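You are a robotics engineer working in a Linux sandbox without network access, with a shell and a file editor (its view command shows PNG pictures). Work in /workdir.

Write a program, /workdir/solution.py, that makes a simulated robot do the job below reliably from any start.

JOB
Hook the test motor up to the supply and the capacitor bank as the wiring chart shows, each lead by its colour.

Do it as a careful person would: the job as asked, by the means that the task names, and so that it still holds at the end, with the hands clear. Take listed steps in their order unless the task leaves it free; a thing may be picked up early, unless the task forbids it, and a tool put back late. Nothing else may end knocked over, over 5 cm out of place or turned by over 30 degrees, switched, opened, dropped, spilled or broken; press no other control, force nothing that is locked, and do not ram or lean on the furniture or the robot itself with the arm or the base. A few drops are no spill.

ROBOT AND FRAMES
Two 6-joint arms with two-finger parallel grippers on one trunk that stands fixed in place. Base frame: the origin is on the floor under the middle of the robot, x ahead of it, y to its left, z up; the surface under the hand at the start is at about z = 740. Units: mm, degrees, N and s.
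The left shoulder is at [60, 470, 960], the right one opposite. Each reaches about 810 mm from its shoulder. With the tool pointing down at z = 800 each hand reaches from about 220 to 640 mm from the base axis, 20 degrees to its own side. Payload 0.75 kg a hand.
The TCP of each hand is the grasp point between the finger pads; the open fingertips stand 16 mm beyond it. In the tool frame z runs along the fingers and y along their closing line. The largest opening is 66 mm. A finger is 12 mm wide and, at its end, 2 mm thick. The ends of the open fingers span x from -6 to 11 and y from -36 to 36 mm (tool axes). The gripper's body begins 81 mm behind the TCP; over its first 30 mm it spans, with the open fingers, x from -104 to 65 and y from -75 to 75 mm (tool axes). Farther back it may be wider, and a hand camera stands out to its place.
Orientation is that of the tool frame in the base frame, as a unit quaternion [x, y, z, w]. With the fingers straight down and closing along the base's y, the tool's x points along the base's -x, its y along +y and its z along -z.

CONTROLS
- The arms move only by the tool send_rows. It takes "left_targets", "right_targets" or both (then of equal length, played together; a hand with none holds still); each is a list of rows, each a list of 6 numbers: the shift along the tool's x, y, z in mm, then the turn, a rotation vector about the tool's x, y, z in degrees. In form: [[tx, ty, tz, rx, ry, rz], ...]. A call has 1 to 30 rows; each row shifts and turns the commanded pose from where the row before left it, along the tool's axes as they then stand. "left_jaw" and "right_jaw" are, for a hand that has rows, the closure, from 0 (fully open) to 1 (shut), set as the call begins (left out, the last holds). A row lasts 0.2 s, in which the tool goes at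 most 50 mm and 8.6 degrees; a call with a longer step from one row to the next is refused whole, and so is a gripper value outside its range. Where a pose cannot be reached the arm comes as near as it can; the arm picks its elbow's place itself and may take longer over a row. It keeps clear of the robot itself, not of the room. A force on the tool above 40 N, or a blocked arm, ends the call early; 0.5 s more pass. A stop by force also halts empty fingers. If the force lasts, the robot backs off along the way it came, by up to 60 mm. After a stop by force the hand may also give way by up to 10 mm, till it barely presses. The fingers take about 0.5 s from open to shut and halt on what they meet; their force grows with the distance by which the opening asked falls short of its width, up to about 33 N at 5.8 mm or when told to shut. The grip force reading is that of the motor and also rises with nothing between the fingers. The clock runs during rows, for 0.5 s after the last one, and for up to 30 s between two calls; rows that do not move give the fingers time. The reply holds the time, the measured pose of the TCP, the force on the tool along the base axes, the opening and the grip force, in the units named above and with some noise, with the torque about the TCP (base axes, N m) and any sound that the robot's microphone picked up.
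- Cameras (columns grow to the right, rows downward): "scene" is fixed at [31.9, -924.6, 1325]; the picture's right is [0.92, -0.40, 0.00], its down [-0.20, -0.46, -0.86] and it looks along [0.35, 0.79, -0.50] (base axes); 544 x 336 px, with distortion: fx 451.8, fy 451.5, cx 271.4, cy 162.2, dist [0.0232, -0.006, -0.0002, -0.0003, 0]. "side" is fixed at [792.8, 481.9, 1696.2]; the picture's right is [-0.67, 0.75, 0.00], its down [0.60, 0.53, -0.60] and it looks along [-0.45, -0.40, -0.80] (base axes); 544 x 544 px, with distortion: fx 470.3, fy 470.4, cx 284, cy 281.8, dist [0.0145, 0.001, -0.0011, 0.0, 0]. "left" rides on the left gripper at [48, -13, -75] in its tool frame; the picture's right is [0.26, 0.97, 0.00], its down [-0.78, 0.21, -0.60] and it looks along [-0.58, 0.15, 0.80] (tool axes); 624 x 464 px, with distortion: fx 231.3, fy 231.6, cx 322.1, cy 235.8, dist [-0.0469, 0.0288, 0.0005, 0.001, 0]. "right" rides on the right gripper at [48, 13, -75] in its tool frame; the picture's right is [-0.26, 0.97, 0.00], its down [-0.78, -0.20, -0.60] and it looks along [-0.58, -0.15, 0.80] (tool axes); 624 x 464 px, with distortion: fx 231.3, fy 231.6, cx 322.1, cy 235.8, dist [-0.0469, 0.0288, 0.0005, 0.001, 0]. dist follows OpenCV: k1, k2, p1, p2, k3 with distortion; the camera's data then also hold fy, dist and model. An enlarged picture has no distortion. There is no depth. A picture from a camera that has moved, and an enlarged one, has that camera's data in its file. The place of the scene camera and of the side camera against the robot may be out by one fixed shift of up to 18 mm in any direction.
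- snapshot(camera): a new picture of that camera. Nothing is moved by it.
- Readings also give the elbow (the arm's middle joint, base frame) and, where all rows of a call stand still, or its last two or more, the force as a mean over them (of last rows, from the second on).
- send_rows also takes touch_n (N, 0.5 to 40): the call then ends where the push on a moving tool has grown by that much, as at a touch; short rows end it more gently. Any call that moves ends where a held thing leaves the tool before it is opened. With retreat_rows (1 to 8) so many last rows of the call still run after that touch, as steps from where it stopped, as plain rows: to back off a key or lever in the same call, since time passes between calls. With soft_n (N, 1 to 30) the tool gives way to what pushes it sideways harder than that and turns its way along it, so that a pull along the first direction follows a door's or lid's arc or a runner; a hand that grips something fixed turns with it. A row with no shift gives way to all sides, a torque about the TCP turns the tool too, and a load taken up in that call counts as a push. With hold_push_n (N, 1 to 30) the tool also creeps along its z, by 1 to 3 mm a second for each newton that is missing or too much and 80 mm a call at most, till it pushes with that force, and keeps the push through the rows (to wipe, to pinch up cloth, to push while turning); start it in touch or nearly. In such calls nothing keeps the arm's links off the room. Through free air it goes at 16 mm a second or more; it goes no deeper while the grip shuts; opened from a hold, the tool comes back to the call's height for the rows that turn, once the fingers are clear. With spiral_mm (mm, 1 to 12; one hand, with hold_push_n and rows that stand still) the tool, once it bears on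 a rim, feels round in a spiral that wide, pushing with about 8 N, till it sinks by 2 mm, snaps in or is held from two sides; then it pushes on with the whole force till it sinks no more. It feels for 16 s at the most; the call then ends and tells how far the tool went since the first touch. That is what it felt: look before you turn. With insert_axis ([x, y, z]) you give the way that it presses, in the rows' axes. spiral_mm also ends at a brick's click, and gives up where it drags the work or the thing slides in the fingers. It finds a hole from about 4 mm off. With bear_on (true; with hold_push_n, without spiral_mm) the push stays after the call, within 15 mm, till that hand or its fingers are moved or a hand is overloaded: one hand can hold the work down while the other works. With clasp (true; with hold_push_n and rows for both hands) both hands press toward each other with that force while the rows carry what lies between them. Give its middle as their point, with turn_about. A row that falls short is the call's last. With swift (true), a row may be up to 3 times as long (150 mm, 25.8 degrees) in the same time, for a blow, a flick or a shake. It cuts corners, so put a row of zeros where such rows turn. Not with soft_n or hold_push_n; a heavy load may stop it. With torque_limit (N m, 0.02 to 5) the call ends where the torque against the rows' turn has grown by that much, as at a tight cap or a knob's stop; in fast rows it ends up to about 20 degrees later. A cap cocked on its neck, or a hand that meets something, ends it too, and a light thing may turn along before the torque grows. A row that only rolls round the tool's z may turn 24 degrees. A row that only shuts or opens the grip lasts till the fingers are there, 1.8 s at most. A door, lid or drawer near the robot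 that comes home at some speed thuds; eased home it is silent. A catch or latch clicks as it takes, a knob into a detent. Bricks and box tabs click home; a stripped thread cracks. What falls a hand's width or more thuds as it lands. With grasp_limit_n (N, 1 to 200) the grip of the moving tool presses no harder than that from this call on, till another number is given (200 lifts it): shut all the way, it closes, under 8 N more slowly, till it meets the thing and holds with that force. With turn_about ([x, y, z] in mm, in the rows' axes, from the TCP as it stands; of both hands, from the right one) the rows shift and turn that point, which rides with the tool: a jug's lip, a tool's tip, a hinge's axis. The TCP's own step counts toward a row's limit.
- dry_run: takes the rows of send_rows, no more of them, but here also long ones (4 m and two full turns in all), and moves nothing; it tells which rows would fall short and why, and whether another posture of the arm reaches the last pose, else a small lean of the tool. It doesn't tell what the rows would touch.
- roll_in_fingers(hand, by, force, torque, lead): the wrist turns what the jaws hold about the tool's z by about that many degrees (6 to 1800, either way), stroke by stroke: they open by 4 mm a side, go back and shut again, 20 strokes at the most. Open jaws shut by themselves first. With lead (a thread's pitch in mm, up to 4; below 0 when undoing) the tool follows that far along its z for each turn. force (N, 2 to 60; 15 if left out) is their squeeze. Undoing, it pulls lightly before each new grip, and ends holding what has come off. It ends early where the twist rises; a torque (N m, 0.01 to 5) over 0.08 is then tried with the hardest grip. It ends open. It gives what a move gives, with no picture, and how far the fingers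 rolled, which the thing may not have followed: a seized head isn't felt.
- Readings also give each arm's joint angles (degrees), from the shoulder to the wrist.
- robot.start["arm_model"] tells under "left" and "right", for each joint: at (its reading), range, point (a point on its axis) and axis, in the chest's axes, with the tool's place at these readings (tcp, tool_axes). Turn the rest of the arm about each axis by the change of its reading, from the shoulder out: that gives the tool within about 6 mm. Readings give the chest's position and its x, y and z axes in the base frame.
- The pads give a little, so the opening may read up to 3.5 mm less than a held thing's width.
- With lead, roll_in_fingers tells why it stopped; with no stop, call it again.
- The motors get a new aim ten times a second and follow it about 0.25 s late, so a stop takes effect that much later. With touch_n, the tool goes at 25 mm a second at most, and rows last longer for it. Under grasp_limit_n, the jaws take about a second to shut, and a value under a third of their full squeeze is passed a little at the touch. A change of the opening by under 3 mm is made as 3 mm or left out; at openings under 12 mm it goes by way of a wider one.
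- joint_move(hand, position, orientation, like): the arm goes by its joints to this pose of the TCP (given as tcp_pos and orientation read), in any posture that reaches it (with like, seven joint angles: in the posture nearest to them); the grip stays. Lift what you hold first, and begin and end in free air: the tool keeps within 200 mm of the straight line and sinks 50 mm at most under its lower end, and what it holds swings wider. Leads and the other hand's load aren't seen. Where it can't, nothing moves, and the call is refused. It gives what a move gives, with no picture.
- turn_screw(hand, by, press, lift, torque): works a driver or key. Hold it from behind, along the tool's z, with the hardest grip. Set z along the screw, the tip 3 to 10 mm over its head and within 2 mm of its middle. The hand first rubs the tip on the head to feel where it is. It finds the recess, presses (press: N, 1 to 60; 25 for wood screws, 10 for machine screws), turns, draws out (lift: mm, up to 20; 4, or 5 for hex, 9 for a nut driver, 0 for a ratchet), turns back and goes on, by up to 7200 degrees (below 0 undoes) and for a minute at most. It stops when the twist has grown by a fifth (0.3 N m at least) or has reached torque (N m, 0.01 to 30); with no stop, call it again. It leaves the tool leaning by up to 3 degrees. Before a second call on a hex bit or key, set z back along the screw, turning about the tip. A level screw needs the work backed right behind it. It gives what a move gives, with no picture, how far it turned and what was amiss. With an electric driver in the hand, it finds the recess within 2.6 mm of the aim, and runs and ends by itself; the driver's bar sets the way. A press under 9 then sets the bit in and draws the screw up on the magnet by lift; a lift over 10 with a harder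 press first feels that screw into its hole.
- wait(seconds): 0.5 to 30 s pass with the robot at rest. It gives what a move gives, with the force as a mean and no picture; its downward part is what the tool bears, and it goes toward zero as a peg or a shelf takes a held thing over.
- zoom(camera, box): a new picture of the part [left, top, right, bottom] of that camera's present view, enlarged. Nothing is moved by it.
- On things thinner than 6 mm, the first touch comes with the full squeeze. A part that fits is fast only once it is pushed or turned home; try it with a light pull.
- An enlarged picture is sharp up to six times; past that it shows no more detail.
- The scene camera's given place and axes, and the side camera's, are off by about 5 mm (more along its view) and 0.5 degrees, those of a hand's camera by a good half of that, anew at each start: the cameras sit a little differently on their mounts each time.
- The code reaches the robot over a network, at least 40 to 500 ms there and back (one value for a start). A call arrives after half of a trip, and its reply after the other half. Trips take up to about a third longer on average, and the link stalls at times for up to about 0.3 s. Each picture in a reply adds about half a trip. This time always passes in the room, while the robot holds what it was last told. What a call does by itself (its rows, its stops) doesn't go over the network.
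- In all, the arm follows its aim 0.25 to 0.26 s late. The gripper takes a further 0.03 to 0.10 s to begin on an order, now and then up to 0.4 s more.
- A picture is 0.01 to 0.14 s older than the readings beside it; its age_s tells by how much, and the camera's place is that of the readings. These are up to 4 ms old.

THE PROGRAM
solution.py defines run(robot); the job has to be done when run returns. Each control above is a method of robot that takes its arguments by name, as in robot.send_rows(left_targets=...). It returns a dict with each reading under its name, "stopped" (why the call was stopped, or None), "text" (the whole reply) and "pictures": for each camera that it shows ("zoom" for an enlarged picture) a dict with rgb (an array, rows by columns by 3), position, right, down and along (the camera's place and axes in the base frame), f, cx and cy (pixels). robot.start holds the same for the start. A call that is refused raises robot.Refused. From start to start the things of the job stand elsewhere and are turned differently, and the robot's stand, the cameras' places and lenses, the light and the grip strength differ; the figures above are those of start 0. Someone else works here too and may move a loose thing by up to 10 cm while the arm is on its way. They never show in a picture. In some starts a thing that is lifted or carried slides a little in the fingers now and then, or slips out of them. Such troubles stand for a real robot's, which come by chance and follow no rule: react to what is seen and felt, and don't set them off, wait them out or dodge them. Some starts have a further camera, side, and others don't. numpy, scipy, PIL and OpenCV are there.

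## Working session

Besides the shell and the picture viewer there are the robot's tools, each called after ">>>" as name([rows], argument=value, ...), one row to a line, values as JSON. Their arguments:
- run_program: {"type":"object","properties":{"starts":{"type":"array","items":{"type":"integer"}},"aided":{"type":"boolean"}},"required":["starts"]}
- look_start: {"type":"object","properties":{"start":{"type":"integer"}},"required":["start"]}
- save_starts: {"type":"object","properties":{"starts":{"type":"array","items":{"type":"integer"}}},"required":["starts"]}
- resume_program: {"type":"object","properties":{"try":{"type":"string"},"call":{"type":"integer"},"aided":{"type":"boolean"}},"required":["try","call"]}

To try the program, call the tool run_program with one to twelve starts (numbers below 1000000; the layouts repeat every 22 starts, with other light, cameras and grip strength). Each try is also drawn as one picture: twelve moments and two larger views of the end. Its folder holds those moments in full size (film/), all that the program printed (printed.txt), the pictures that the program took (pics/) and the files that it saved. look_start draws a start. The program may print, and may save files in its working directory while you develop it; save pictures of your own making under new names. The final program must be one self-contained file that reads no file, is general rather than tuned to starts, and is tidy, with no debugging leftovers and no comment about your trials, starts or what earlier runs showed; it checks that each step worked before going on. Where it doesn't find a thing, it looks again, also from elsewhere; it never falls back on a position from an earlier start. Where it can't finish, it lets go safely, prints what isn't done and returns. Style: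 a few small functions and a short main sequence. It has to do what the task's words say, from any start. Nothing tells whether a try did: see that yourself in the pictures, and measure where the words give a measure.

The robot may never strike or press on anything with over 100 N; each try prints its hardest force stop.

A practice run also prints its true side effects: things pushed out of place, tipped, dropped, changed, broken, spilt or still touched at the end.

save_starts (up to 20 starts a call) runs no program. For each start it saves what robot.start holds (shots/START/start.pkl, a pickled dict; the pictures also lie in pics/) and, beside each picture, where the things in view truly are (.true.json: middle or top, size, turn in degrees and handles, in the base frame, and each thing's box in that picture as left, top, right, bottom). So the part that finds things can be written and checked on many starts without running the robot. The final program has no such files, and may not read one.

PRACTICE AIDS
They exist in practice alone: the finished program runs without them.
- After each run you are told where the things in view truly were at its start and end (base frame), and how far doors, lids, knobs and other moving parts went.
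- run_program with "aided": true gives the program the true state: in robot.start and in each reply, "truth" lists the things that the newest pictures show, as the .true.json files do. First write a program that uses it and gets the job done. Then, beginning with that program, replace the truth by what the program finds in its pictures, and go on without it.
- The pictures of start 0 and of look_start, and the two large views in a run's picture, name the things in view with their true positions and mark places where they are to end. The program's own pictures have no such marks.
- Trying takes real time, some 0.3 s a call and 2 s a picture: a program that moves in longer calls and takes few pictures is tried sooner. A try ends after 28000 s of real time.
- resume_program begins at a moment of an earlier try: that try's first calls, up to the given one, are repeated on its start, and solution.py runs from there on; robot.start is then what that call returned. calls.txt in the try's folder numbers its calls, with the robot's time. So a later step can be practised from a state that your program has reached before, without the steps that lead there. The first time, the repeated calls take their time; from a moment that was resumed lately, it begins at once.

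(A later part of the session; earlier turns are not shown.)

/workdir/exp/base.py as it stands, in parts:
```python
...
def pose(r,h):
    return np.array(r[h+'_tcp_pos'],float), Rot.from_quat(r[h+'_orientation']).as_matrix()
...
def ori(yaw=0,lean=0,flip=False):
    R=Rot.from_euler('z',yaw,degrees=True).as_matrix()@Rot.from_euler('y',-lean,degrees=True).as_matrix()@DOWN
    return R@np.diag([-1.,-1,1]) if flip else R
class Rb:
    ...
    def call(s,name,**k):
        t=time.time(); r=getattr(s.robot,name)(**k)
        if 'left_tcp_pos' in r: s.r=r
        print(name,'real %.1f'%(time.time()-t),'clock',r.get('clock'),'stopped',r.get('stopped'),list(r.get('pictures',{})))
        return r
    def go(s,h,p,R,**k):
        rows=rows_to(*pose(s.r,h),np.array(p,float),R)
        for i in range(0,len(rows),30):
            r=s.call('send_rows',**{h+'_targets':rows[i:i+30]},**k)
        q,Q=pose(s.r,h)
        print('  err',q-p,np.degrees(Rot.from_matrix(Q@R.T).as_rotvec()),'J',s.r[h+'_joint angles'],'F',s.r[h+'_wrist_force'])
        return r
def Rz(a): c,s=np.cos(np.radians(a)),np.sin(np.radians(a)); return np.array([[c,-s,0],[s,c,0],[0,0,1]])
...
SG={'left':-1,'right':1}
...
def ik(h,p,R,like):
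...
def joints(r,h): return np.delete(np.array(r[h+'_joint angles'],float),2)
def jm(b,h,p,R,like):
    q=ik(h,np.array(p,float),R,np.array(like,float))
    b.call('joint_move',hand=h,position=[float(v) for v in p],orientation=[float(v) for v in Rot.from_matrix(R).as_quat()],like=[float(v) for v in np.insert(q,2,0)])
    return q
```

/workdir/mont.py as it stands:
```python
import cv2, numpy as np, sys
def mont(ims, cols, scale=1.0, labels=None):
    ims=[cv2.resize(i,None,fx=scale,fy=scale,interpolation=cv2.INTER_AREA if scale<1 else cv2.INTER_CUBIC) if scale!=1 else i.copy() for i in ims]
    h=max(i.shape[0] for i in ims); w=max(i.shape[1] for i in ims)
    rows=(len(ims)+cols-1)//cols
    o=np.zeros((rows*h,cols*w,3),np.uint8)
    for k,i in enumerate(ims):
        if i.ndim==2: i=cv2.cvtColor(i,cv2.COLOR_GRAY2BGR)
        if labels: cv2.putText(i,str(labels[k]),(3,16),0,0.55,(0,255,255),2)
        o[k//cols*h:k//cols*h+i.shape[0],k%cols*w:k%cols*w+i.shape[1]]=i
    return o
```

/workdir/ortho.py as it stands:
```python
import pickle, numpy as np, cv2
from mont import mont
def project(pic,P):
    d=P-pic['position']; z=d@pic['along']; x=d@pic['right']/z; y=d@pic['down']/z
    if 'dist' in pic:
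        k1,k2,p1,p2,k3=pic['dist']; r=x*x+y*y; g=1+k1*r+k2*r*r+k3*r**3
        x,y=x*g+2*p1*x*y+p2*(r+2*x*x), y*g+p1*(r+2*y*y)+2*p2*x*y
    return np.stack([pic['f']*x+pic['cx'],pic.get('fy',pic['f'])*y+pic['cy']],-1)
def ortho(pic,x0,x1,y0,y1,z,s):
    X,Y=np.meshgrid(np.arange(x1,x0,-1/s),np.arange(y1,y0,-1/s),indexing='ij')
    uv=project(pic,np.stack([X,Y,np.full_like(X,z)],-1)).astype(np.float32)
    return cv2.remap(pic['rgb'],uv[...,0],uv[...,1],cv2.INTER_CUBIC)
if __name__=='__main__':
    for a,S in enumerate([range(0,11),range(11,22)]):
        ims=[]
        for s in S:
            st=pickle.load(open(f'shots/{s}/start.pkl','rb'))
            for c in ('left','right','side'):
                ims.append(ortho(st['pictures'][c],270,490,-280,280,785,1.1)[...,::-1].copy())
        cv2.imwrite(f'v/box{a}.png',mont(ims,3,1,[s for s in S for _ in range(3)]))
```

>>> run_program(starts=[0,1,2])

```text
start 0: the program ran to its end; ended at 50 s after 38 calls; force stops 0; side effects: none; picture: runs/004_start0/film.png
truly, at the start (base frame, mm): red test lead middle [278.0, 359.0, 745.0]; red test plug middle [412.0, 359.0, 747.0], turned -103.0 degrees; red test plug middle [404.0, 315.0, 746.0], turned -98.0 degrees; blue test lead middle [292.0, 400.0, 744.0]; blue test plug middle [382.0, 487.0, 746.0], turned -65.0 degrees; blue test plug middle [423.0, 453.0, 746.0], turned -62.0 degrees; green test lead middle [340.0, 244.0, 743.0]; green test plug middle [472.0, 218.0, 746.0], turned -111.0 degrees; green test plug middle [456.0, 176.0, 746.0], turned -111.0 degrees; white test lead middle [422.0, -354.0, 744.0]; white test plug middle [546.0, -297.0, 746.0], turned -74.0 degrees; white test plug middle [551.0, -339.0, 746.0], turned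 -80.0 degrees; black test lead middle [455.0, -414.0, 744.0]; black test plug middle [586.0, -439.0, 746.0], turned -110.0 degrees; black test plug middle [572.0, -482.0, 746.0], turned -111.0 degrees; yellow test lead middle [341.0, -353.0, 745.0]
truly, at the end (base frame, mm): red test lead middle [278.0, 359.0, 745.0]; red test plug middle [412.0, 359.0, 747.0], turned -103.0 degrees; red test plug middle [404.0, 315.0, 746.0], turned -98.0 degrees; blue test lead middle [292.0, 400.0, 744.0]; blue test plug middle [382.0, 487.0, 746.0], turned -65.0 degrees; blue test plug middle [423.0, 453.0, 746.0], turned -62.0 degrees; green test lead middle [340.0, 244.0, 743.0]; green test plug middle [472.0, 218.0, 746.0], turned -111.0 degrees; green test plug middle [456.0, 176.0, 746.0], turned -111.0 degrees; white test lead middle [422.0, -354.0, 744.0]; white test plug middle [546.0, -297.0, 746.0], turned -74.0 degrees; white test plug middle [551.0, -339.0, 746.0], turned -80.0 degrees; black test lead middle [455.0, -414.0, 744.0]; black test plug middle [586.0, -439.0, 746.0], turned -110.0 degrees; black test plug middle [572.0, -482.0, 746.0], turned -111.0 degrees; yellow test lead middle [341.0, -353.0, 745.0]
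]
1.5 16.2 [1.3 1.8 1.5 1.2 1.5 1.8] [-0.2  0.3  0.  -0.3 -0.   0.3] [-0.3, -0.2, 2.7]
2 17.2 [1.8 2.3 2.  2.  2.1 2.1] [-0.2  0.3  0.   0.   0.1  0.1] [-0.2, 0.3, 2.4]
3 18.1 [3.  3.4 2.7 3.1 2.9 2.9] [-0.   0.4 -0.3  0.1 -0.1 -0.1] [-0.4, -0.4, 2.2]
4 19.1 [4.1 4.6 3.8 3.8 3.8 4.1] [ 0.1  0.6 -0.2 -0.2 -0.2  0.1] [0.0, -1.1, 2.7]
3.5 19.9 [3.8 4.6 3.9 3.9 3.7 3.1] [ 0.3  1.1  0.4  0.4  0.2 -0.4] [0.4, -0.7, -0.8]
3 20.9 [3.1 4.6 3.8 3.  3.6 3.3] [0.1 1.6 0.8 0.  0.6 0.3] [-0.1, -0.9, -4.2]
2.5 21.8 [2.9 4.3 3.1 3.  2.7 2.4] [ 0.4  1.8  0.6  0.5  0.2 -0.1] [0.0, -1.0, -4.1]
2 22.8 [2.2 3.8 2.5 2.6 2.1 1.6] [ 0.2  1.8  0.5  0.6  0.1 -0.4] [-0.1, -1.4, -3.3]
1 23.7 [1.1 3.  1.4 1.6 1.6 0.7] [ 0.1  2.   0.4  0.6  0.6 -0.3] [0.2, -0.7, -3.5]
0 24.6 [0.2 2.  0.7 0.2 0.3 0.1] [0.2 2.  0.7 0.2 0.3 0.1] [-0.5, -1.0, -3.5]
-1 25.5 [-0.7  0.9  0.  -1.2 -0.7 -0.3] [ 0.3  1.9  1.  -0.2  0.3  0.7] [0.3, -1.6, -4.2]
-2 26.4 [-2.  -0.1 -1.2 -1.7 -1.4 -2.2] [-0.   1.9  0.8  0.3  0.6 -0.2] [1.3, -0.5, -4.5]
-4 27.5 [-4.  -2.1 -3.1 -3.6 -3.4 -3.9] [-0.   1.9  0.9  0.4  0.6  0.1] [0.6, -1.6, -4.4]
-3.5 28.4 [-3.6 -2.1 -3.2 -3.6 -3.5 -3.2] [-0.1  1.4  0.3 -0.1 -0.   0.3] [2.5, -3.1, -1.8]
-3 29.3 [-3.2 -2.1 -2.8 -2.7 -3.  -3.2] [-0.2  0.9  0.2  0.3 -0.  -0.2] [3.4, -3.4, -0.2]
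-2.5 30.3 [-2.5 -2.1 -2.4 -2.6 -2.8 -2.4] [-0.   0.4  0.1 -0.1 -0.3  0.1] [-0.1, -0.8, 1.7]
-2 31.2 [-2.2 -1.8 -1.8 -2.2 -2.1 -1.8] [-0.2  0.2  0.2 -0.2 -0.1  0.2] [0.2, 0.4, 2.0]
-1 32.1 [-1.3 -0.8 -0.8 -1.2 -0.9 -0.7] [-0.3  0.2  0.2 -0.2  0.1  0.3] [-0.7, -0.8, 2.3]
0 33.2 [-0.2  0.2  0.   0.1 -0.  -0.3] [-0.2  0.2  0.   0.1 -0.  -0.3] [1.3, -1.1, 2.4]
1 34.2 [0.8 1.  1.  1.5 1.1 0.4] [-0.2  0.   0.   0.5  0.1 -0.6] [0.0, 0.0, 2.2]
2 35.1 [1.9 2.  2.  2.7 1.9 1.1] [-0.1  0.   0.   0.7 -0.1 -0.9] [-0.4, -0.1, 1.6]
2 36.1 [2.  2.  2.2 2.5 2.  1.6] [-0.   0.   0.2  0.5 -0.  -0.4] [1.1, -1.6, 2.2]
2 37.0 [2.  2.  2.3 2.5 2.  1.6] [-0.   0.   0.3  0.5 -0.  -0.4] [-0.2, -1.0, 2.6]
2 38.0 [2.  2.  2.3 2.5 2.  1.6] [-0.   0.   0.3  0.5 -0.  -0.4] [0.7, 0.2, 1.8]
dither 41.1 [-0.1  1.   0.5  0.6  0.3 -0.4]
dither 44.5 [ 0.1  1.   0.3  0.6 -0.1 -0.5]
jm 45.4 [-0.   0.2 -0.1 -0.2  0.1 -0.2] clock: 45.4
left_tcp_pos: [341.8, 60.7, 847.8]
left_orientation: [0.165, 0.899, -0.082, 0.398]
left_wrist_force: [-0.2, 0.0, 1.6]
left_ft_torque: [0.05, -0.17, 0.05]
left_finger_gap: 66.0
left_gripper
jm 46.4 [ 0.2  0.5  0.3  0.3  0.3 -0.4]
zero 47.7 [ 0.2  0.5  0.3  0.3  0.3 -0.4]
zero 50.4 [ 0.2  0.5  0.3  0.3  0.3 -0.4]

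start 1: the program ran to its end; ended at 47 s after 38 calls; force stops 0; side effects: none; picture: runs/004_start1/film.png
truly, at the start (base frame, mm): red test lead middle [306.0, 210.0, 743.0]; red test plug middle [434.0, 244.0, 746.0], turned -83.0 degrees; red test plug middle [440.0, 199.0, 746.0], turned -83.0 degrees; blue test lead middle [410.0, 396.0, 744.0]; blue test plug middle [543.0, 418.0, 746.0], turned -86.0 degrees; blue test plug middle [540.0, 375.0, 746.0], turned -89.0 degrees; green test lead middle [435.0, 327.0, 743.0]; green test plug middle [563.0, 295.0, 746.0], turned -109.0 degrees; green test plug middle [549.0, 252.0, 746.0], turned -115.0 degrees; white test lead middle [376.0, -341.0, 743.0]; white test plug middle [509.0, -329.0, 746.0], turned -94.0 degrees; white test plug middle [506.0, -373.0, 746.0], turned -94.0 degrees; black test lead middle [504.0, -477.0, 743.0]; black test plug middle [605.0, -387.0, 746.0], turned -62.0 degrees; black test plug middle [627.0, -426.0, 746.0], turned -62.0 degrees; yellow test lead middle [312.0, -455.0, 743.0]
truly, at the end (base frame, mm): red test lead middle [306.0, 210.0, 743.0]; red test plug middle [434.0, 244.0, 746.0], turned -83.0 degrees; red test plug middle [440.0, 199.0, 746.0], turned -83.0 degrees; blue test lead middle [410.0, 396.0, 744.0]; blue test plug middle [543.0, 418.0, 746.0], turned -86.0 degrees; blue test plug middle [540.0, 375.0, 746.0], turned -89.0 degrees; green test lead middle [435.0, 327.0, 743.0]; green test plug middle [563.0, 295.0, 746.0], turned -109.0 degrees; green test plug middle [549.0, 252.0, 746.0], turned -115.0 degrees; white test lead middle [376.0, -341.0, 743.0]; white test plug middle [509.0, -329.0, 746.0], turned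 -94.0 degrees; white test plug middle [506.0, -373.0, 746.0], turned -94.0 degrees; black test lead middle [504.0, -477.0, 743.0]; black test plug middle [605.0, -387.0, 746.0], turned -62.0 degrees; black test plug middle [627.0, -426.0, 746.0], turned -62.0 degrees; yellow test lead middle [312.0, -455.0, 743.0]

1.5 15.3 [1.3 1.6 1.5 1.8 1.6 1.1] [-0.2  0.1  0.   0.3  0.1 -0.4] [0.2, -1.2, 2.5]
2 16.1 [1.9 2.2 1.9 2.6 2.1 1.5] [-0.1  0.2 -0.1  0.6  0.1 -0.5] [-0.4, -0.2, 2.0]
3 16.9 [3.  3.2 2.9 3.  2.8 2.9] [-0.   0.2 -0.1  0.  -0.2 -0.1] [0.0, -1.6, 1.7]
4 18.0 [4.3 4.3 3.9 4.  3.8 4.2] [ 0.3  0.3 -0.1  0.  -0.2  0.2] [-1.7, -1.2, 1.9]
3.5 18.8 [3.9 4.3 3.9 4.  3.6 3.6] [0.4 0.8 0.4 0.5 0.1 0.1] [-0.5, 1.6, 0.3]
3 19.6 [3.1 4.3 3.7 3.7 3.4 2.5] [ 0.1  1.3  0.7  0.7  0.4 -0.5] [-0.1, 0.7, -3.4]
2.5 20.5 [2.8 4.1 3.3 3.1 2.6 2.4] [ 0.3  1.6  0.8  0.6  0.1 -0.1] [-0.7, -0.1, -3.7]
2 21.3 [2.3 3.7 2.5 3.  2.3 1.2] [ 0.3  1.7  0.5  1.   0.3 -0.8] [-0.1, 0.3, -3.9]
1 22.1 [1.1 2.8 1.6 1.4 1.3 0.9] [ 0.1  1.8  0.6  0.4  0.3 -0.1] [-0.3, 0.3, -4.7]
0 23.0 [-0.   1.8  0.9 -0.2  0.5  0.4] [-0.   1.8  0.9 -0.2  0.5  0.4] [0.1, -0.7, -4.3]
-1 23.8 [-1.   0.7 -0.3 -0.9 -0.5 -0.9] [-0.   1.7  0.7  0.1  0.5  0.1] [0.3, -0.4, -2.8]
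-2 24.8 [-1.8 -0.3 -1.7 -0.7 -1.7 -3.1] [ 0.2  1.7  0.3  1.3  0.3 -1.1] [0.7, -0.2, -3.0]
-4 25.8 [-3.8 -2.8 -2.9 -3.6 -3.7 -4.2] [ 0.2  1.2  1.1  0.4  0.3 -0.2] [1.3, 0.9, -3.7]
-3.5 26.7 [-3.5 -2.8 -2.9 -3.3 -3.7 -3.5] [-0.   0.7  0.6  0.2 -0.2 -0. ] [-0.7, 0.5, -0.7]
-3 27.6 [-3.1 -2.8 -2.9 -2.3 -3.1 -3.6] [-0.1  0.2  0.1  0.7 -0.1 -0.6] [-0.9, 0.2, 0.7]
-2.5 28.4 [-2.6 -2.2 -2.6 -2.1 -2.9 -2.8] [-0.1  0.3 -0.1  0.4 -0.4 -0.3] [-0.5, -0.6, 1.4]
-2 29.4 [-2.1 -1.7 -1.9 -2.2 -2.  -1.7] [-0.1  0.3  0.1 -0.2 -0.   0.3] [0.1, 0.2, 2.0]
-1 30.2 [-1.1 -0.8 -1.2 -0.7 -0.8 -1.4] [-0.1  0.2 -0.2  0.3  0.2 -0.4] [-0.8, -1.0, 2.3]
0 31.0 [ 0.1  0.4 -0.2 -0.1 -0.4 -0.1] [ 0.1  0.4 -0.2 -0.1 -0.4 -0.1] [-0.4, -0.2, 1.5]
1 31.9 [1.1 1.5 0.6 1.2 0.7 0.8] [ 0.1  0.5 -0.4  0.2 -0.3 -0.2] [1.2, -1.7, 2.1]
2 32.8 [2.2 2.5 1.5 2.7 1.6 1.5] [ 0.2  0.5 -0.5  0.7 -0.4 -0.5] [0.6, 0.5, 2.3]
2 33.6 [2.2 2.5 1.6 2.7 1.6 1.5] [ 0.2  0.5 -0.4  0.7 -0.4 -0.5] [0.4, -0.1, 2.5]
2 34.5 [2.2 2.5 1.6 2.7 1.6 1.5] [ 0.2  0.5 -0.4  0.7 -0.4 -0.5] [0.7, -1.4, 2.1]
2 35.3 [2.2 2.5 1.7 2.7 1.6 1.5] [ 0.2  0.5 -0.3  0.7 -0.4 -0.5] [1.2, -1.6, 2.1]
dither 38.4 [0.1 1.1 0.5 0.  0.1 0.1]
dither 41.7 [-0.1  0.8  0.7 -0.3 -0.   0.7]
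jm 42.6 [-0.1  0.3 -0.1 -0.1  0.1 -0.3] clock: 42.6
left_tcp_pos: [342.2, 60.9, 847.9]
left_orientation: [0.166, 0.899, -0.082, 0.398]
left_wrist_force: [0.8, -0.2, 1.3]
left_ft_torque: [0.11, -0.12, 0.04]
left_finger_gap: 66.0
left_gripper
jm 43.4 [ 0.2  0.6  0.3 -0.3  0.3  0.4]
zero 44.7 [ 0.2  0.6  0.3 -0.4  0.3  0.4]
zero 47.3 [ 0.2  0.6  0.3 -0.4  0.3  0.4]

start 2: the program ran to its end; ended at 46 s after 38 calls; force stops 0; side effects: none; picture: runs/004_start2/film.png
truly, at the start (base frame, mm): red test lead middle [476.0, 506.0, 743.0]; red test plug middle [598.0, 476.0, 746.0], turned -113.0 degrees; red test plug middle [580.0, 434.0, 746.0], turned -113.0 degrees; blue test lead middle [274.0, 463.0, 743.0]; blue test plug middle [369.0, 557.0, 746.0], turned -55.0 degrees; blue test plug middle [395.0, 520.0, 746.0], turned -55.0 degrees; green test lead middle [476.0, 280.0, 743.0]; green test plug middle [593.0, 260.0, 746.0], turned -88.0 degrees; green test plug middle [595.0, 215.0, 746.0], turned -88.0 degrees; white test lead middle [271.0, -308.0, 744.0]; white test plug middle [366.0, -226.0, 746.0], turned -69.0 degrees; white test plug middle [407.0, -266.0, 746.0], turned -63.0 degrees; black test lead middle [312.0, -368.0, 743.0]; black test plug middle [440.0, -409.0, 746.0], turned -116.0 degrees; black test plug middle [419.0, -448.0, 746.0], turned -116.0 degrees; yellow test lead middle [449.0, -298.0, 743.0]
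truly, at the end (base frame, mm): red test lead middle [476.0, 506.0, 743.0]; red test plug middle [598.0, 476.0, 746.0], turned -113.0 degrees; red test plug middle [580.0, 434.0, 746.0], turned -113.0 degrees; blue test lead middle [274.0, 463.0, 743.0]; blue test plug middle [369.0, 557.0, 746.0], turned -55.0 degrees; blue test plug middle [395.0, 520.0, 746.0], turned -55.0 degrees; green test lead middle [476.0, 280.0, 743.0]; green test plug middle [593.0, 260.0, 746.0], turned -88.0 degrees; green test plug middle [595.0, 215.0, 746.0], turned -88.0 degrees; white test lead middle [271.0, -308.0, 744.0]; white test plug middle [366.0, -226.0, 746.0], turned -69.0 degrees; white test plug middle [407.0, -266.0, 746.0], turned -63.0 degrees; black test lead middle [312.0, -368.0, 743.0]; black test plug middle [440.0, -409.0, 746.0], turned -116.0 degrees; black test plug middle [419.0, -448.0, 746.0], turned -116.0 degrees; yellow test lead middle [449.0, -298.0, 743.0]
 15.3 [1.3 1.6 1.8 1.  1.5 2.2] [-0.2  0.1  0.3 -0.5 -0.   0.7] [1.2, -1.1, 1.6]
2 16.1 [1.6 2.1 2.1 1.7 2.3 2.2] [-0.4  0.1  0.1 -0.3  0.3  0.2] [0.4, -1.4, 2.3]
3 16.9 [2.7 3.  3.3 2.9 3.  2.9] [-0.3  0.   0.3 -0.1 -0.  -0.1] [-0.5, -0.9, 0.8]
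4 17.7 [3.5 3.9 4.4 3.5 4.3 4. ] [-0.5 -0.1  0.4 -0.5  0.3 -0. ] [0.4, -1.3, 1.6]
3.5 18.5 [3.5 3.9 4.4 3.3 3.9 3.8] [-0.   0.4  0.9 -0.2  0.4  0.3] [-0.8, 1.9, 0.2]
3 19.5 [2.9 3.9 4.1 2.9 3.8 3.5] [-0.1  0.9  1.1 -0.1  0.8  0.5] [0.2, 0.2, -2.1]
2.5 20.3 [2.7 4.  3.2 2.8 2.8 2.5] [ 0.2  1.5  0.7  0.3  0.3 -0. ] [-0.1, 1.1, -3.0]
2 21.3 [2.2 3.7 2.6 2.  2.1 2.3] [0.2 1.7 0.6 0.  0.1 0.3] [0.2, -0.7, -3.3]
1 22.1 [1.  2.5 1.8 1.4 1.6 1. ] [-0.   1.5  0.8  0.4  0.6 -0. ] [-0.6, -0.3, -3.8]
0 22.9 [-0.   1.2  1.   0.7  0.5 -0.3] [-0.   1.2  1.   0.7  0.5 -0.3] [-0.2, -1.2, -4.1]
-1 23.7 [-0.7  0.6 -0.3 -0.7 -0.6 -1. ] [ 0.3  1.6  0.7  0.3  0.4 -0. ] [0.3, -1.7, -4.1]
-2 24.5 [-2.  -0.4 -1.2 -1.4 -1.5 -2.2] [-0.   1.6  0.8  0.6  0.5 -0.2] [0.5, 0.0, -2.4]
-4 25.5 [-4.  -2.2 -3.  -4.2 -3.5 -3.4] [-0.   1.8  1.  -0.2  0.5  0.6] [-0.8, -0.7, -3.6]
-3.5 26.3 [-3.8 -2.3 -3.  -3.3 -3.5 -3.6] [-0.3  1.2  0.5  0.2 -0.  -0.1] [0.1, -0.9, -0.8]
-3 27.1 [-3.1 -2.4 -3.  -3.1 -3.2 -2.6] [-0.1  0.6  0.  -0.1 -0.2  0.4] [0.3, -1.1, 1.3]
-2.5 27.9 [-2.5 -2.2 -2.4 -2.5 -2.7 -2.3] [-0.   0.3  0.1  0.  -0.2  0.2] [-0.3, 1.4, 1.9]
-2 28.7 [-1.9 -1.6 -2.1 -1.7 -2.4 -2. ] [ 0.1  0.4 -0.1  0.3 -0.4 -0. ] [1.2, -0.4, 1.5]
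-1 29.5 [-1.  -0.9 -1.  -0.4 -1.1 -1.4] [-0.   0.1  0.   0.6 -0.1 -0.4] [0.7, 0.3, 1.8]
0 30.4 [ 0.1  0.1  0.4  0.  -0.2  0.3] [ 0.1  0.1  0.4  0.  -0.2  0.3] [-0.3, -0.3, 1.6]
1 31.4 [1.4 1.4 1.1 1.2 0.6 1.5] [ 0.4  0.4  0.1  0.2 -0.4  0.5] [0.0, -0.5, 1.3]
2 32.2 [2.  2.4 2.  2.  1.9 2.2] [-0.   0.4  0.   0.  -0.1  0.2] [0.3, -0.5, 1.8]
2 33.0 [2.  2.4 2.2 2.1 1.9 2.4] [-0.   0.4  0.2  0.1 -0.1  0.4] [0.9, -0.5, 1.7]
2 33.8 [2.  2.4 2.2 2.1 1.9 2.4] [-0.   0.4  0.2  0.1 -0.1  0.4] [0.5, -0.6, 1.4]
2 34.6 [2.  2.4 2.2 2.1 1.9 2.4] [-0.   0.4  0.2  0.1 -0.1  0.4] [0.1, 0.4, 1.5]
dither 37.6 [ 0.2  0.8  0.1  0.4 -0.  -0.1]
dither 40.8 [-0.2  1.6  0.4 -0.2  0.4  0.3]
jm 41.7 [-0.   0.3 -0.1 -0.4 -0.  -0. ] clock: 41.7
left_tcp_pos: [341.8, 60.9, 847.9]
left_orientation: [0.165, 0.899, -0.081, 0.399]
left_wrist_force: [0.7, -0.4, 1.3]
left_ft_torque: [0.06, -0.13, 0.06]
left_finger_gap: 66.0
left_gripper
jm 42.5 [ 0.2  0.6  0.3  0.8  0.4 -0.8]
zero 43.7 [ 0.2  0.6  0.3  0.9  0.4 -0.9]
zero 46.3 [ 0.2  0.6  0.3  0.9  0.4 -0.9]
```

```bash
cd /workdir; ls -lt --time-style=full-iso runs | head -5; ls -l --time-style=full-iso runs/*/solution.py runs/*/film.png
```

```text
total 16
drwxr-xr-x 4 agent agent 4096 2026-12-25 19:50:57.404090411 +0000 004_start0
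drwxr-xr-x 4 agent agent 4096 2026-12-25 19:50:50.184090065 +0000 004_start1
drwxr-xr-x 4 agent agent 4096 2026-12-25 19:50:46.668089897 +0000 004_start2
drwxr-xr-x 4 agent agent 4096 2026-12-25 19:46:44.240078308 +0000 003_start0
-rw-r--r-- 1 agent agent 1131264 1970-01-01 00:00:00.000000000 +0000 runs/003_start0/film.png
-rw-r--r-- 1 agent agent    2764 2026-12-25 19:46:16.413171841 +0000 runs/003_start0/solution.py
-rw-r--r-- 1 agent agent 1207587 1970-01-01 00:00:00.000000000 +0000 runs/004_start0/film.png
-rw-r--r-- 1 agent agent    4294 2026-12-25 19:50:12.536145262 +0000 runs/004_start0/solution.py
-rw-r--r-- 1 agent agent 1312748 1970-01-01 00:00:00.000000000 +0000 runs/004_start1/film.png
-rw-r--r-- 1 agent agent    4294 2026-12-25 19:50:08.182953195 +0000 runs/004_start1/solution.py
-rw-r--r-- 1 agent agent 1223275 1970-01-01 00:00:00.000000000 +0000 runs/004_start2/film.png
-rw-r--r-- 1 agent agent    4294 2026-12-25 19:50:05.162246974 +0000 runs/004_start2/solution.py
```

```bash
cd /workdir
cat > geo.py <<'E'
import pickle, numpy as np, cv2
from ortho import *
from scipy import ndimage as ni
from scipy.optimize import least_squares
np.set_printoptions(precision=2,suppress=True,linewidth=200)
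def pattern(py=43,px=42,a=172,b=182):
    return np.array([[-r*px,c+k*py] for c in (a,0,-b) for r in (0,1) for k in (1,0,-1)],float)
def find(pic,z=790):
    s=2; im=ortho(pic,200,650,-420,420,z,s).astype(np.float32).min(2)
    w=ni.gaussian_filter(ni.grey_closing(im,(41,41)),3)+5
    n=im/w
    yy,xx=np.mgrid[-24:25,-24:25]/s; r=np.hypot(xx,yy)
    k=((r>9)&(r<11.5))/((r>9)&(r<11.5)).sum()-((r>3.5)&(r<6.5))/((r>3.5)&(r<6.5)).sum()
    resp=cv2.filter2D(n,-1,k)*(w>0.6*np.percentile(w,99))
    pk=np.argwhere((resp==ni.maximum_filter(resp,15))&(resp>.3))
    out=[]
    for i,j in pk:
        if not(24<i<im.shape[0]-25 and 24<j<im.shape[1]-25): continue
        d=(1-n[i-24:i+25,j-24:j+25]).clip(0,.5)*(r<9)
        out.append([650-i/s-(d*yy).sum()/d.sum(),420-j/s-(d*xx).sum()/d.sum()])
    return np.array(out).reshape(-1,2)
def match(pts):
    P=pattern(); best=(0,)
    for p in pts:
        for q in P:
            for ang in np.radians(np.arange(-6,7,2)):
              for sc in(.94,1,1.06):
                Q=(P-q)@np.array([[np.cos(ang),np.sin(ang)],[-np.sin(ang),np.cos(ang)]])*sc+p
                D=np.linalg.norm(Q[:,None]-pts[None],axis=2); sco=np.clip(1-(D.min(1)/7)**2,0,1).sum()
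                if sco>best[0]: best=(sco,D.min(1)<7,D.argmin(1))
    return best
if __name__=='__main__':
  obs=[]
  for s in list(range(26)):
    st=pickle.load(open(f'shots/{s}/start.pkl','rb'))
    for c in ('side','scene','left','right'):
        pic=st['pictures'][c]; pts=find(pic)
        if len(pts)<6: continue
        sco,ok,idx=match(pts)
        if ok.sum()>=14:
            uv=project(pic,np.c_[pts[idx[ok]],np.full(ok.sum(),790)])
            obs.append((s,c,np.where(ok)[0],uv,{k:v for k,v in pic.items() if k!='rgb'}))
            print(s,c,ok.sum(),pts[idx[ok]].mean(0)-pattern()[ok].mean(0),end=' | ')
  pickle.dump(obs,open('obs.pkl','wb'))
  from scipy.spatial.transform import Rotation as Rot
  def res(x):
    out=[]; P=np.c_[pattern(*x[:4]),np.full(18,x[4])]; P[6:12,1]*=x[5]; P[6:12,2]+=x[6]; P[12:,2]+=x[7]
    for k,(s,c,ids,uv,pic) in enumerate(obs):
        e=x[8+26*3+6*k:][:6]; R=Rot.from_rotvec(np.radians(e[3:])); p=dict(pic); p['position']=pic['position']+e[:3]
        for a in('right','down','along'): p[a]=R.apply(pic[a])
        o=x[8+3*(s%22):][:3]
        out+= [((project(p,Rot.from_euler('z',o[2],degrees=True).apply(P[ids])+[o[0],o[1],0])-uv)/.3).ravel(), e/([5,5,5,.4,.4,.4] if c[0]=='s' else [8,8,8,3,3,3])]
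    return np.concatenate(out+[(x[8:8+78]-np.tile([400,0,0],26))/500])
  x=np.r_[43,42,172,182,790,1,0,0,np.tile([400,0,0],26),np.zeros(6*len(obs))]
  x=least_squares(res,x,max_nfev=15).x; x=least_squares(res,x,loss='soft_l1',max_nfev=20).x
  print('\n',x[:8]); print(x[8:8+66].reshape(-1,3).T)
  for k,o in enumerate(obs):
    if o[1][0]!='s': print(o[:2],x[86+6*k:][:6])
E
time python3 geo.py
```

```text
0 side 18 [336.56 -35.02] | 0 right 17 [374.2  -45.47] | 1 side 16 [384.78 -64.48] | 1 left 15 [397.67 -46.73] | 3 right 15 [ 398.23 -110.55] | 4 side 17 [513.54 -55.76] | 6 side 18 [457.18 103.51] | 7 side 18 [442.14   3.2 ] | 7 left 14 [468.19   1.22] | 8 side 18 [446.71 105.74] | 9 left 16 [342.73  44.87] | 9 right 18 [348.    49.73] | 12 right 14 [455.03  43.95] | 14 side 18 [516.13   1.92] | 15 right 15 [446.28   0.81] | 16 side 18 [389.24 -56.58] | 18 side 18 [395.14 -57.39] | 18 left 16 [407.89 -27.04] | 19 left 14 [455.27 -52.69] | 20 side 18 [433.57  -7.57] | 20 left 14 [450.05   0.51] | 22 side 18 [339.79 -53.54] | 22 left 15 [356.49 -85.  ] | 22 right 17 [372.11 -46.62] | 23 side 16 [412.35 -48.37] | 23 left 15 [396.74 -43.35] | 
 [ 41.76  39.74 164.07 164.14 798.07   1.    -8.02  -0.11]
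[[ 345.76  397.    400.    396.77  512.46  400.    458.27  445.9   447.96  353.53  400.    400.    448.9   400.    516.26  452.32  392.07  400.    401.45  463.94  441.79  400.  ]
 [ -43.16  -47.82   -0.   -100.    -52.05   -0.    102.13   -2.54  108.72   52.12   -0.      0.     53.26    0.      5.29   -4.63  -50.57    0.    -52.24  -43.97   -3.16   -0.  ]
 [   0.17   -0.04    0.      2.8     0.05    0.     -0.14    0.28    0.09    0.43    0.     -0.      3.9    -0.      0.33   -0.46   -0.04    0.      0.08    1.97   -0.04    0.  ]]
(0, 'right') [-2.18 -1.08  8.06  0.7   3.74  1.29]
(1, 'left') [-1.26  1.36  2.35 -0.44  0.01  1.37]
(3, 'right') [0.   0.03 1.47 1.88 0.05 0.  ]
(7, 'left') [-4.14  3.64 -0.67 -0.88  1.5  -2.46]
(9, 'left') [-1.42 -2.37 -2.67  1.92 -3.18 -3.23]
(9, 'right') [ 1.44  2.36 -1.24  0.16 -1.57  1.9 ]
(12, 'right') [-0.01 -0.01  5.37  1.73  1.06 -0.  ]
(15, 'right') [-0.01  0.   -2.73  0.02 -1.7   0.  ]
(18, 'left') [-5.49 -7.18 -3.59 -1.24 -1.13 -2.18]
(19, 'left') [-0.02  0.01  0.14  1.23 -1.9  -0.  ]
(20, 'left') [-8.95 -6.    3.31 -0.08  0.01  0.94]
(22, 'left') [ 0.44 13.03 -1.05  3.34  0.69 -0.32]
(22, 'right') [-1.97 -0.42  8.6   0.8   3.75  1.31]
(23, 'left') [ 0.08  2.29  0.58 -1.07 -0.02  1.4 ]
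real	0m50.203s
user	0m50.027s
sys	0m3.105s
```

```bash
cd /workdir; df -h . | tail -1
cat exp/base.py > solution.py; cat >> solution.py <<'E'
import pickle,sys
from scipy import ndimage as ni
LO=np.array([-175,-104,2,-175,-105,-175]); HI=np.array([175,70,178,175,126,175])
def project(pic,P):
    d=P-pic['position']; z=d@pic['along']; x=d@pic['right']/z; y=d@pic['down']/z
    if 'dist' in pic:
        k1,k2,p1,p2,k3=pic['dist']; r=x*x+y*y; g=1+k1*r+k2*r*r+k3*r**3
        x,y=x*g+2*p1*x*y+p2*(r+2*x*x), y*g+p1*(r+2*y*y)+2*p2*x*y
    return np.stack([pic['f']*x+pic['cx'],pic.get('fy',pic['f'])*y+pic['cy']],-1)
def run(robot):
    sys.stdout=open('log.txt','w')
    b=Rb(robot); data=[]
    truth={(t['name'],tuple(t['centre'])):t for t in robot.start['truth']}
    def snap(h,tag,box=None,**info):
        r=robot.zoom(camera=h,box=[int(v) for v in box]) if box else robot.snapshot(camera=h)
        pic=list(r['pictures'].values())[0]
        data.append(dict(tag=tag,hand=h,pic=pic,pose=pose(b.r,h),q=joints(b.r,h),gap=b.r[h+'_finger_gap'],box=box,truth=r.get('truth'),**info))
        return pic
    def to(h,p,R):
        best=None
        for like in ([0,0,90,90,40,90],[0,0,90,-90,40,-90],[0,0,90,0,60,0],[0,0,90,90,-40,90],[0,0,90,-90,-40,-90],[0,0,90,90,40,-90]):
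            q=ik(h,np.array(p,float),R,np.array(like,float))
            if np.all(q>LO+2) and np.all(q<HI-2):
                c=np.abs(q-joints(b.r,h)).sum()
                if best is None or c<best[0]: best=(c,q)
        if best is None: print('no ik',h,p); return False
        try: jm(b,h,p,R,best[1])
        except robot.Refused as e: print('refused',e); return False
        b.call('send_rows',**{h+'_targets':[[0]*6]*2})
        print(h,p,joints(b.r,h),joints(b.r,h)-best[1]); return True
    for h in ('left','right'): b.go(h,[300,-SG[h]*450,1050],ori(0,0))
    for h in ('left','right'):
        s=-SG[h]
        to(h,[500,s*380,1080],ori(0,0)); snap(h,'survey'); snap(h,'surveyz',[0,0,312,232]); snap(h,'surveyz',[312,0,624,232])
        to(h,[400,s*100,1020],ori(0,0)); snap(h,'boxtop'); snap(h,'boxtopz',[110,0,510,297])
        to(h,[380,s*60,960],ori(-s*40,15)); snap(h,'boxtop')
        to(h,[330,s*60,930],ori(-s*25,40)); snap(h,'boxtop')
        b.call('send_rows',**{h+'_targets':[[0]*6]*2,h+'_jaw':.55})
        to(h,[330,s*250,1000],ori(0,30))
        for c in (('red','blue','green') if s>0 else ('white','black','yellow')):
            T=[t for (n,_),t in truth.items() if n==c+' test plug']
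            if T: t=T[0]; p=np.array(t['centre']); yaw=t['yaw']+90
            else:
                L=[t for (n,_),t in truth.items() if n==c+' test lead']
                if not L: continue
                K=np.array(L[0]['corners']); K=K[np.argsort(-K[:,0])]; d=K[:2].mean(0)-K[2:].mean(0); yaw=np.degrees(np.arctan2(d[1],d[0])); p=K[0]+d/np.linalg.norm(d)*25; t=None
            R=ori(yaw,35,True)
            if not to(h,p+[0,0,130]-Rz(yaw)[:,0]*50,R): continue
            snap(h,'hover',colour=c,plug=t); snap(h,'hoverz',[220,50,428,205],colour=c,plug=t)
        to(h,[300,s*450,1050],ori(0,0))
    pickle.dump(dict(data=data,truth=list(truth.values())),open('data.pkl','wb'))
E
```

```text
/dev/vda        252G  1.6G   80G   2% /
```

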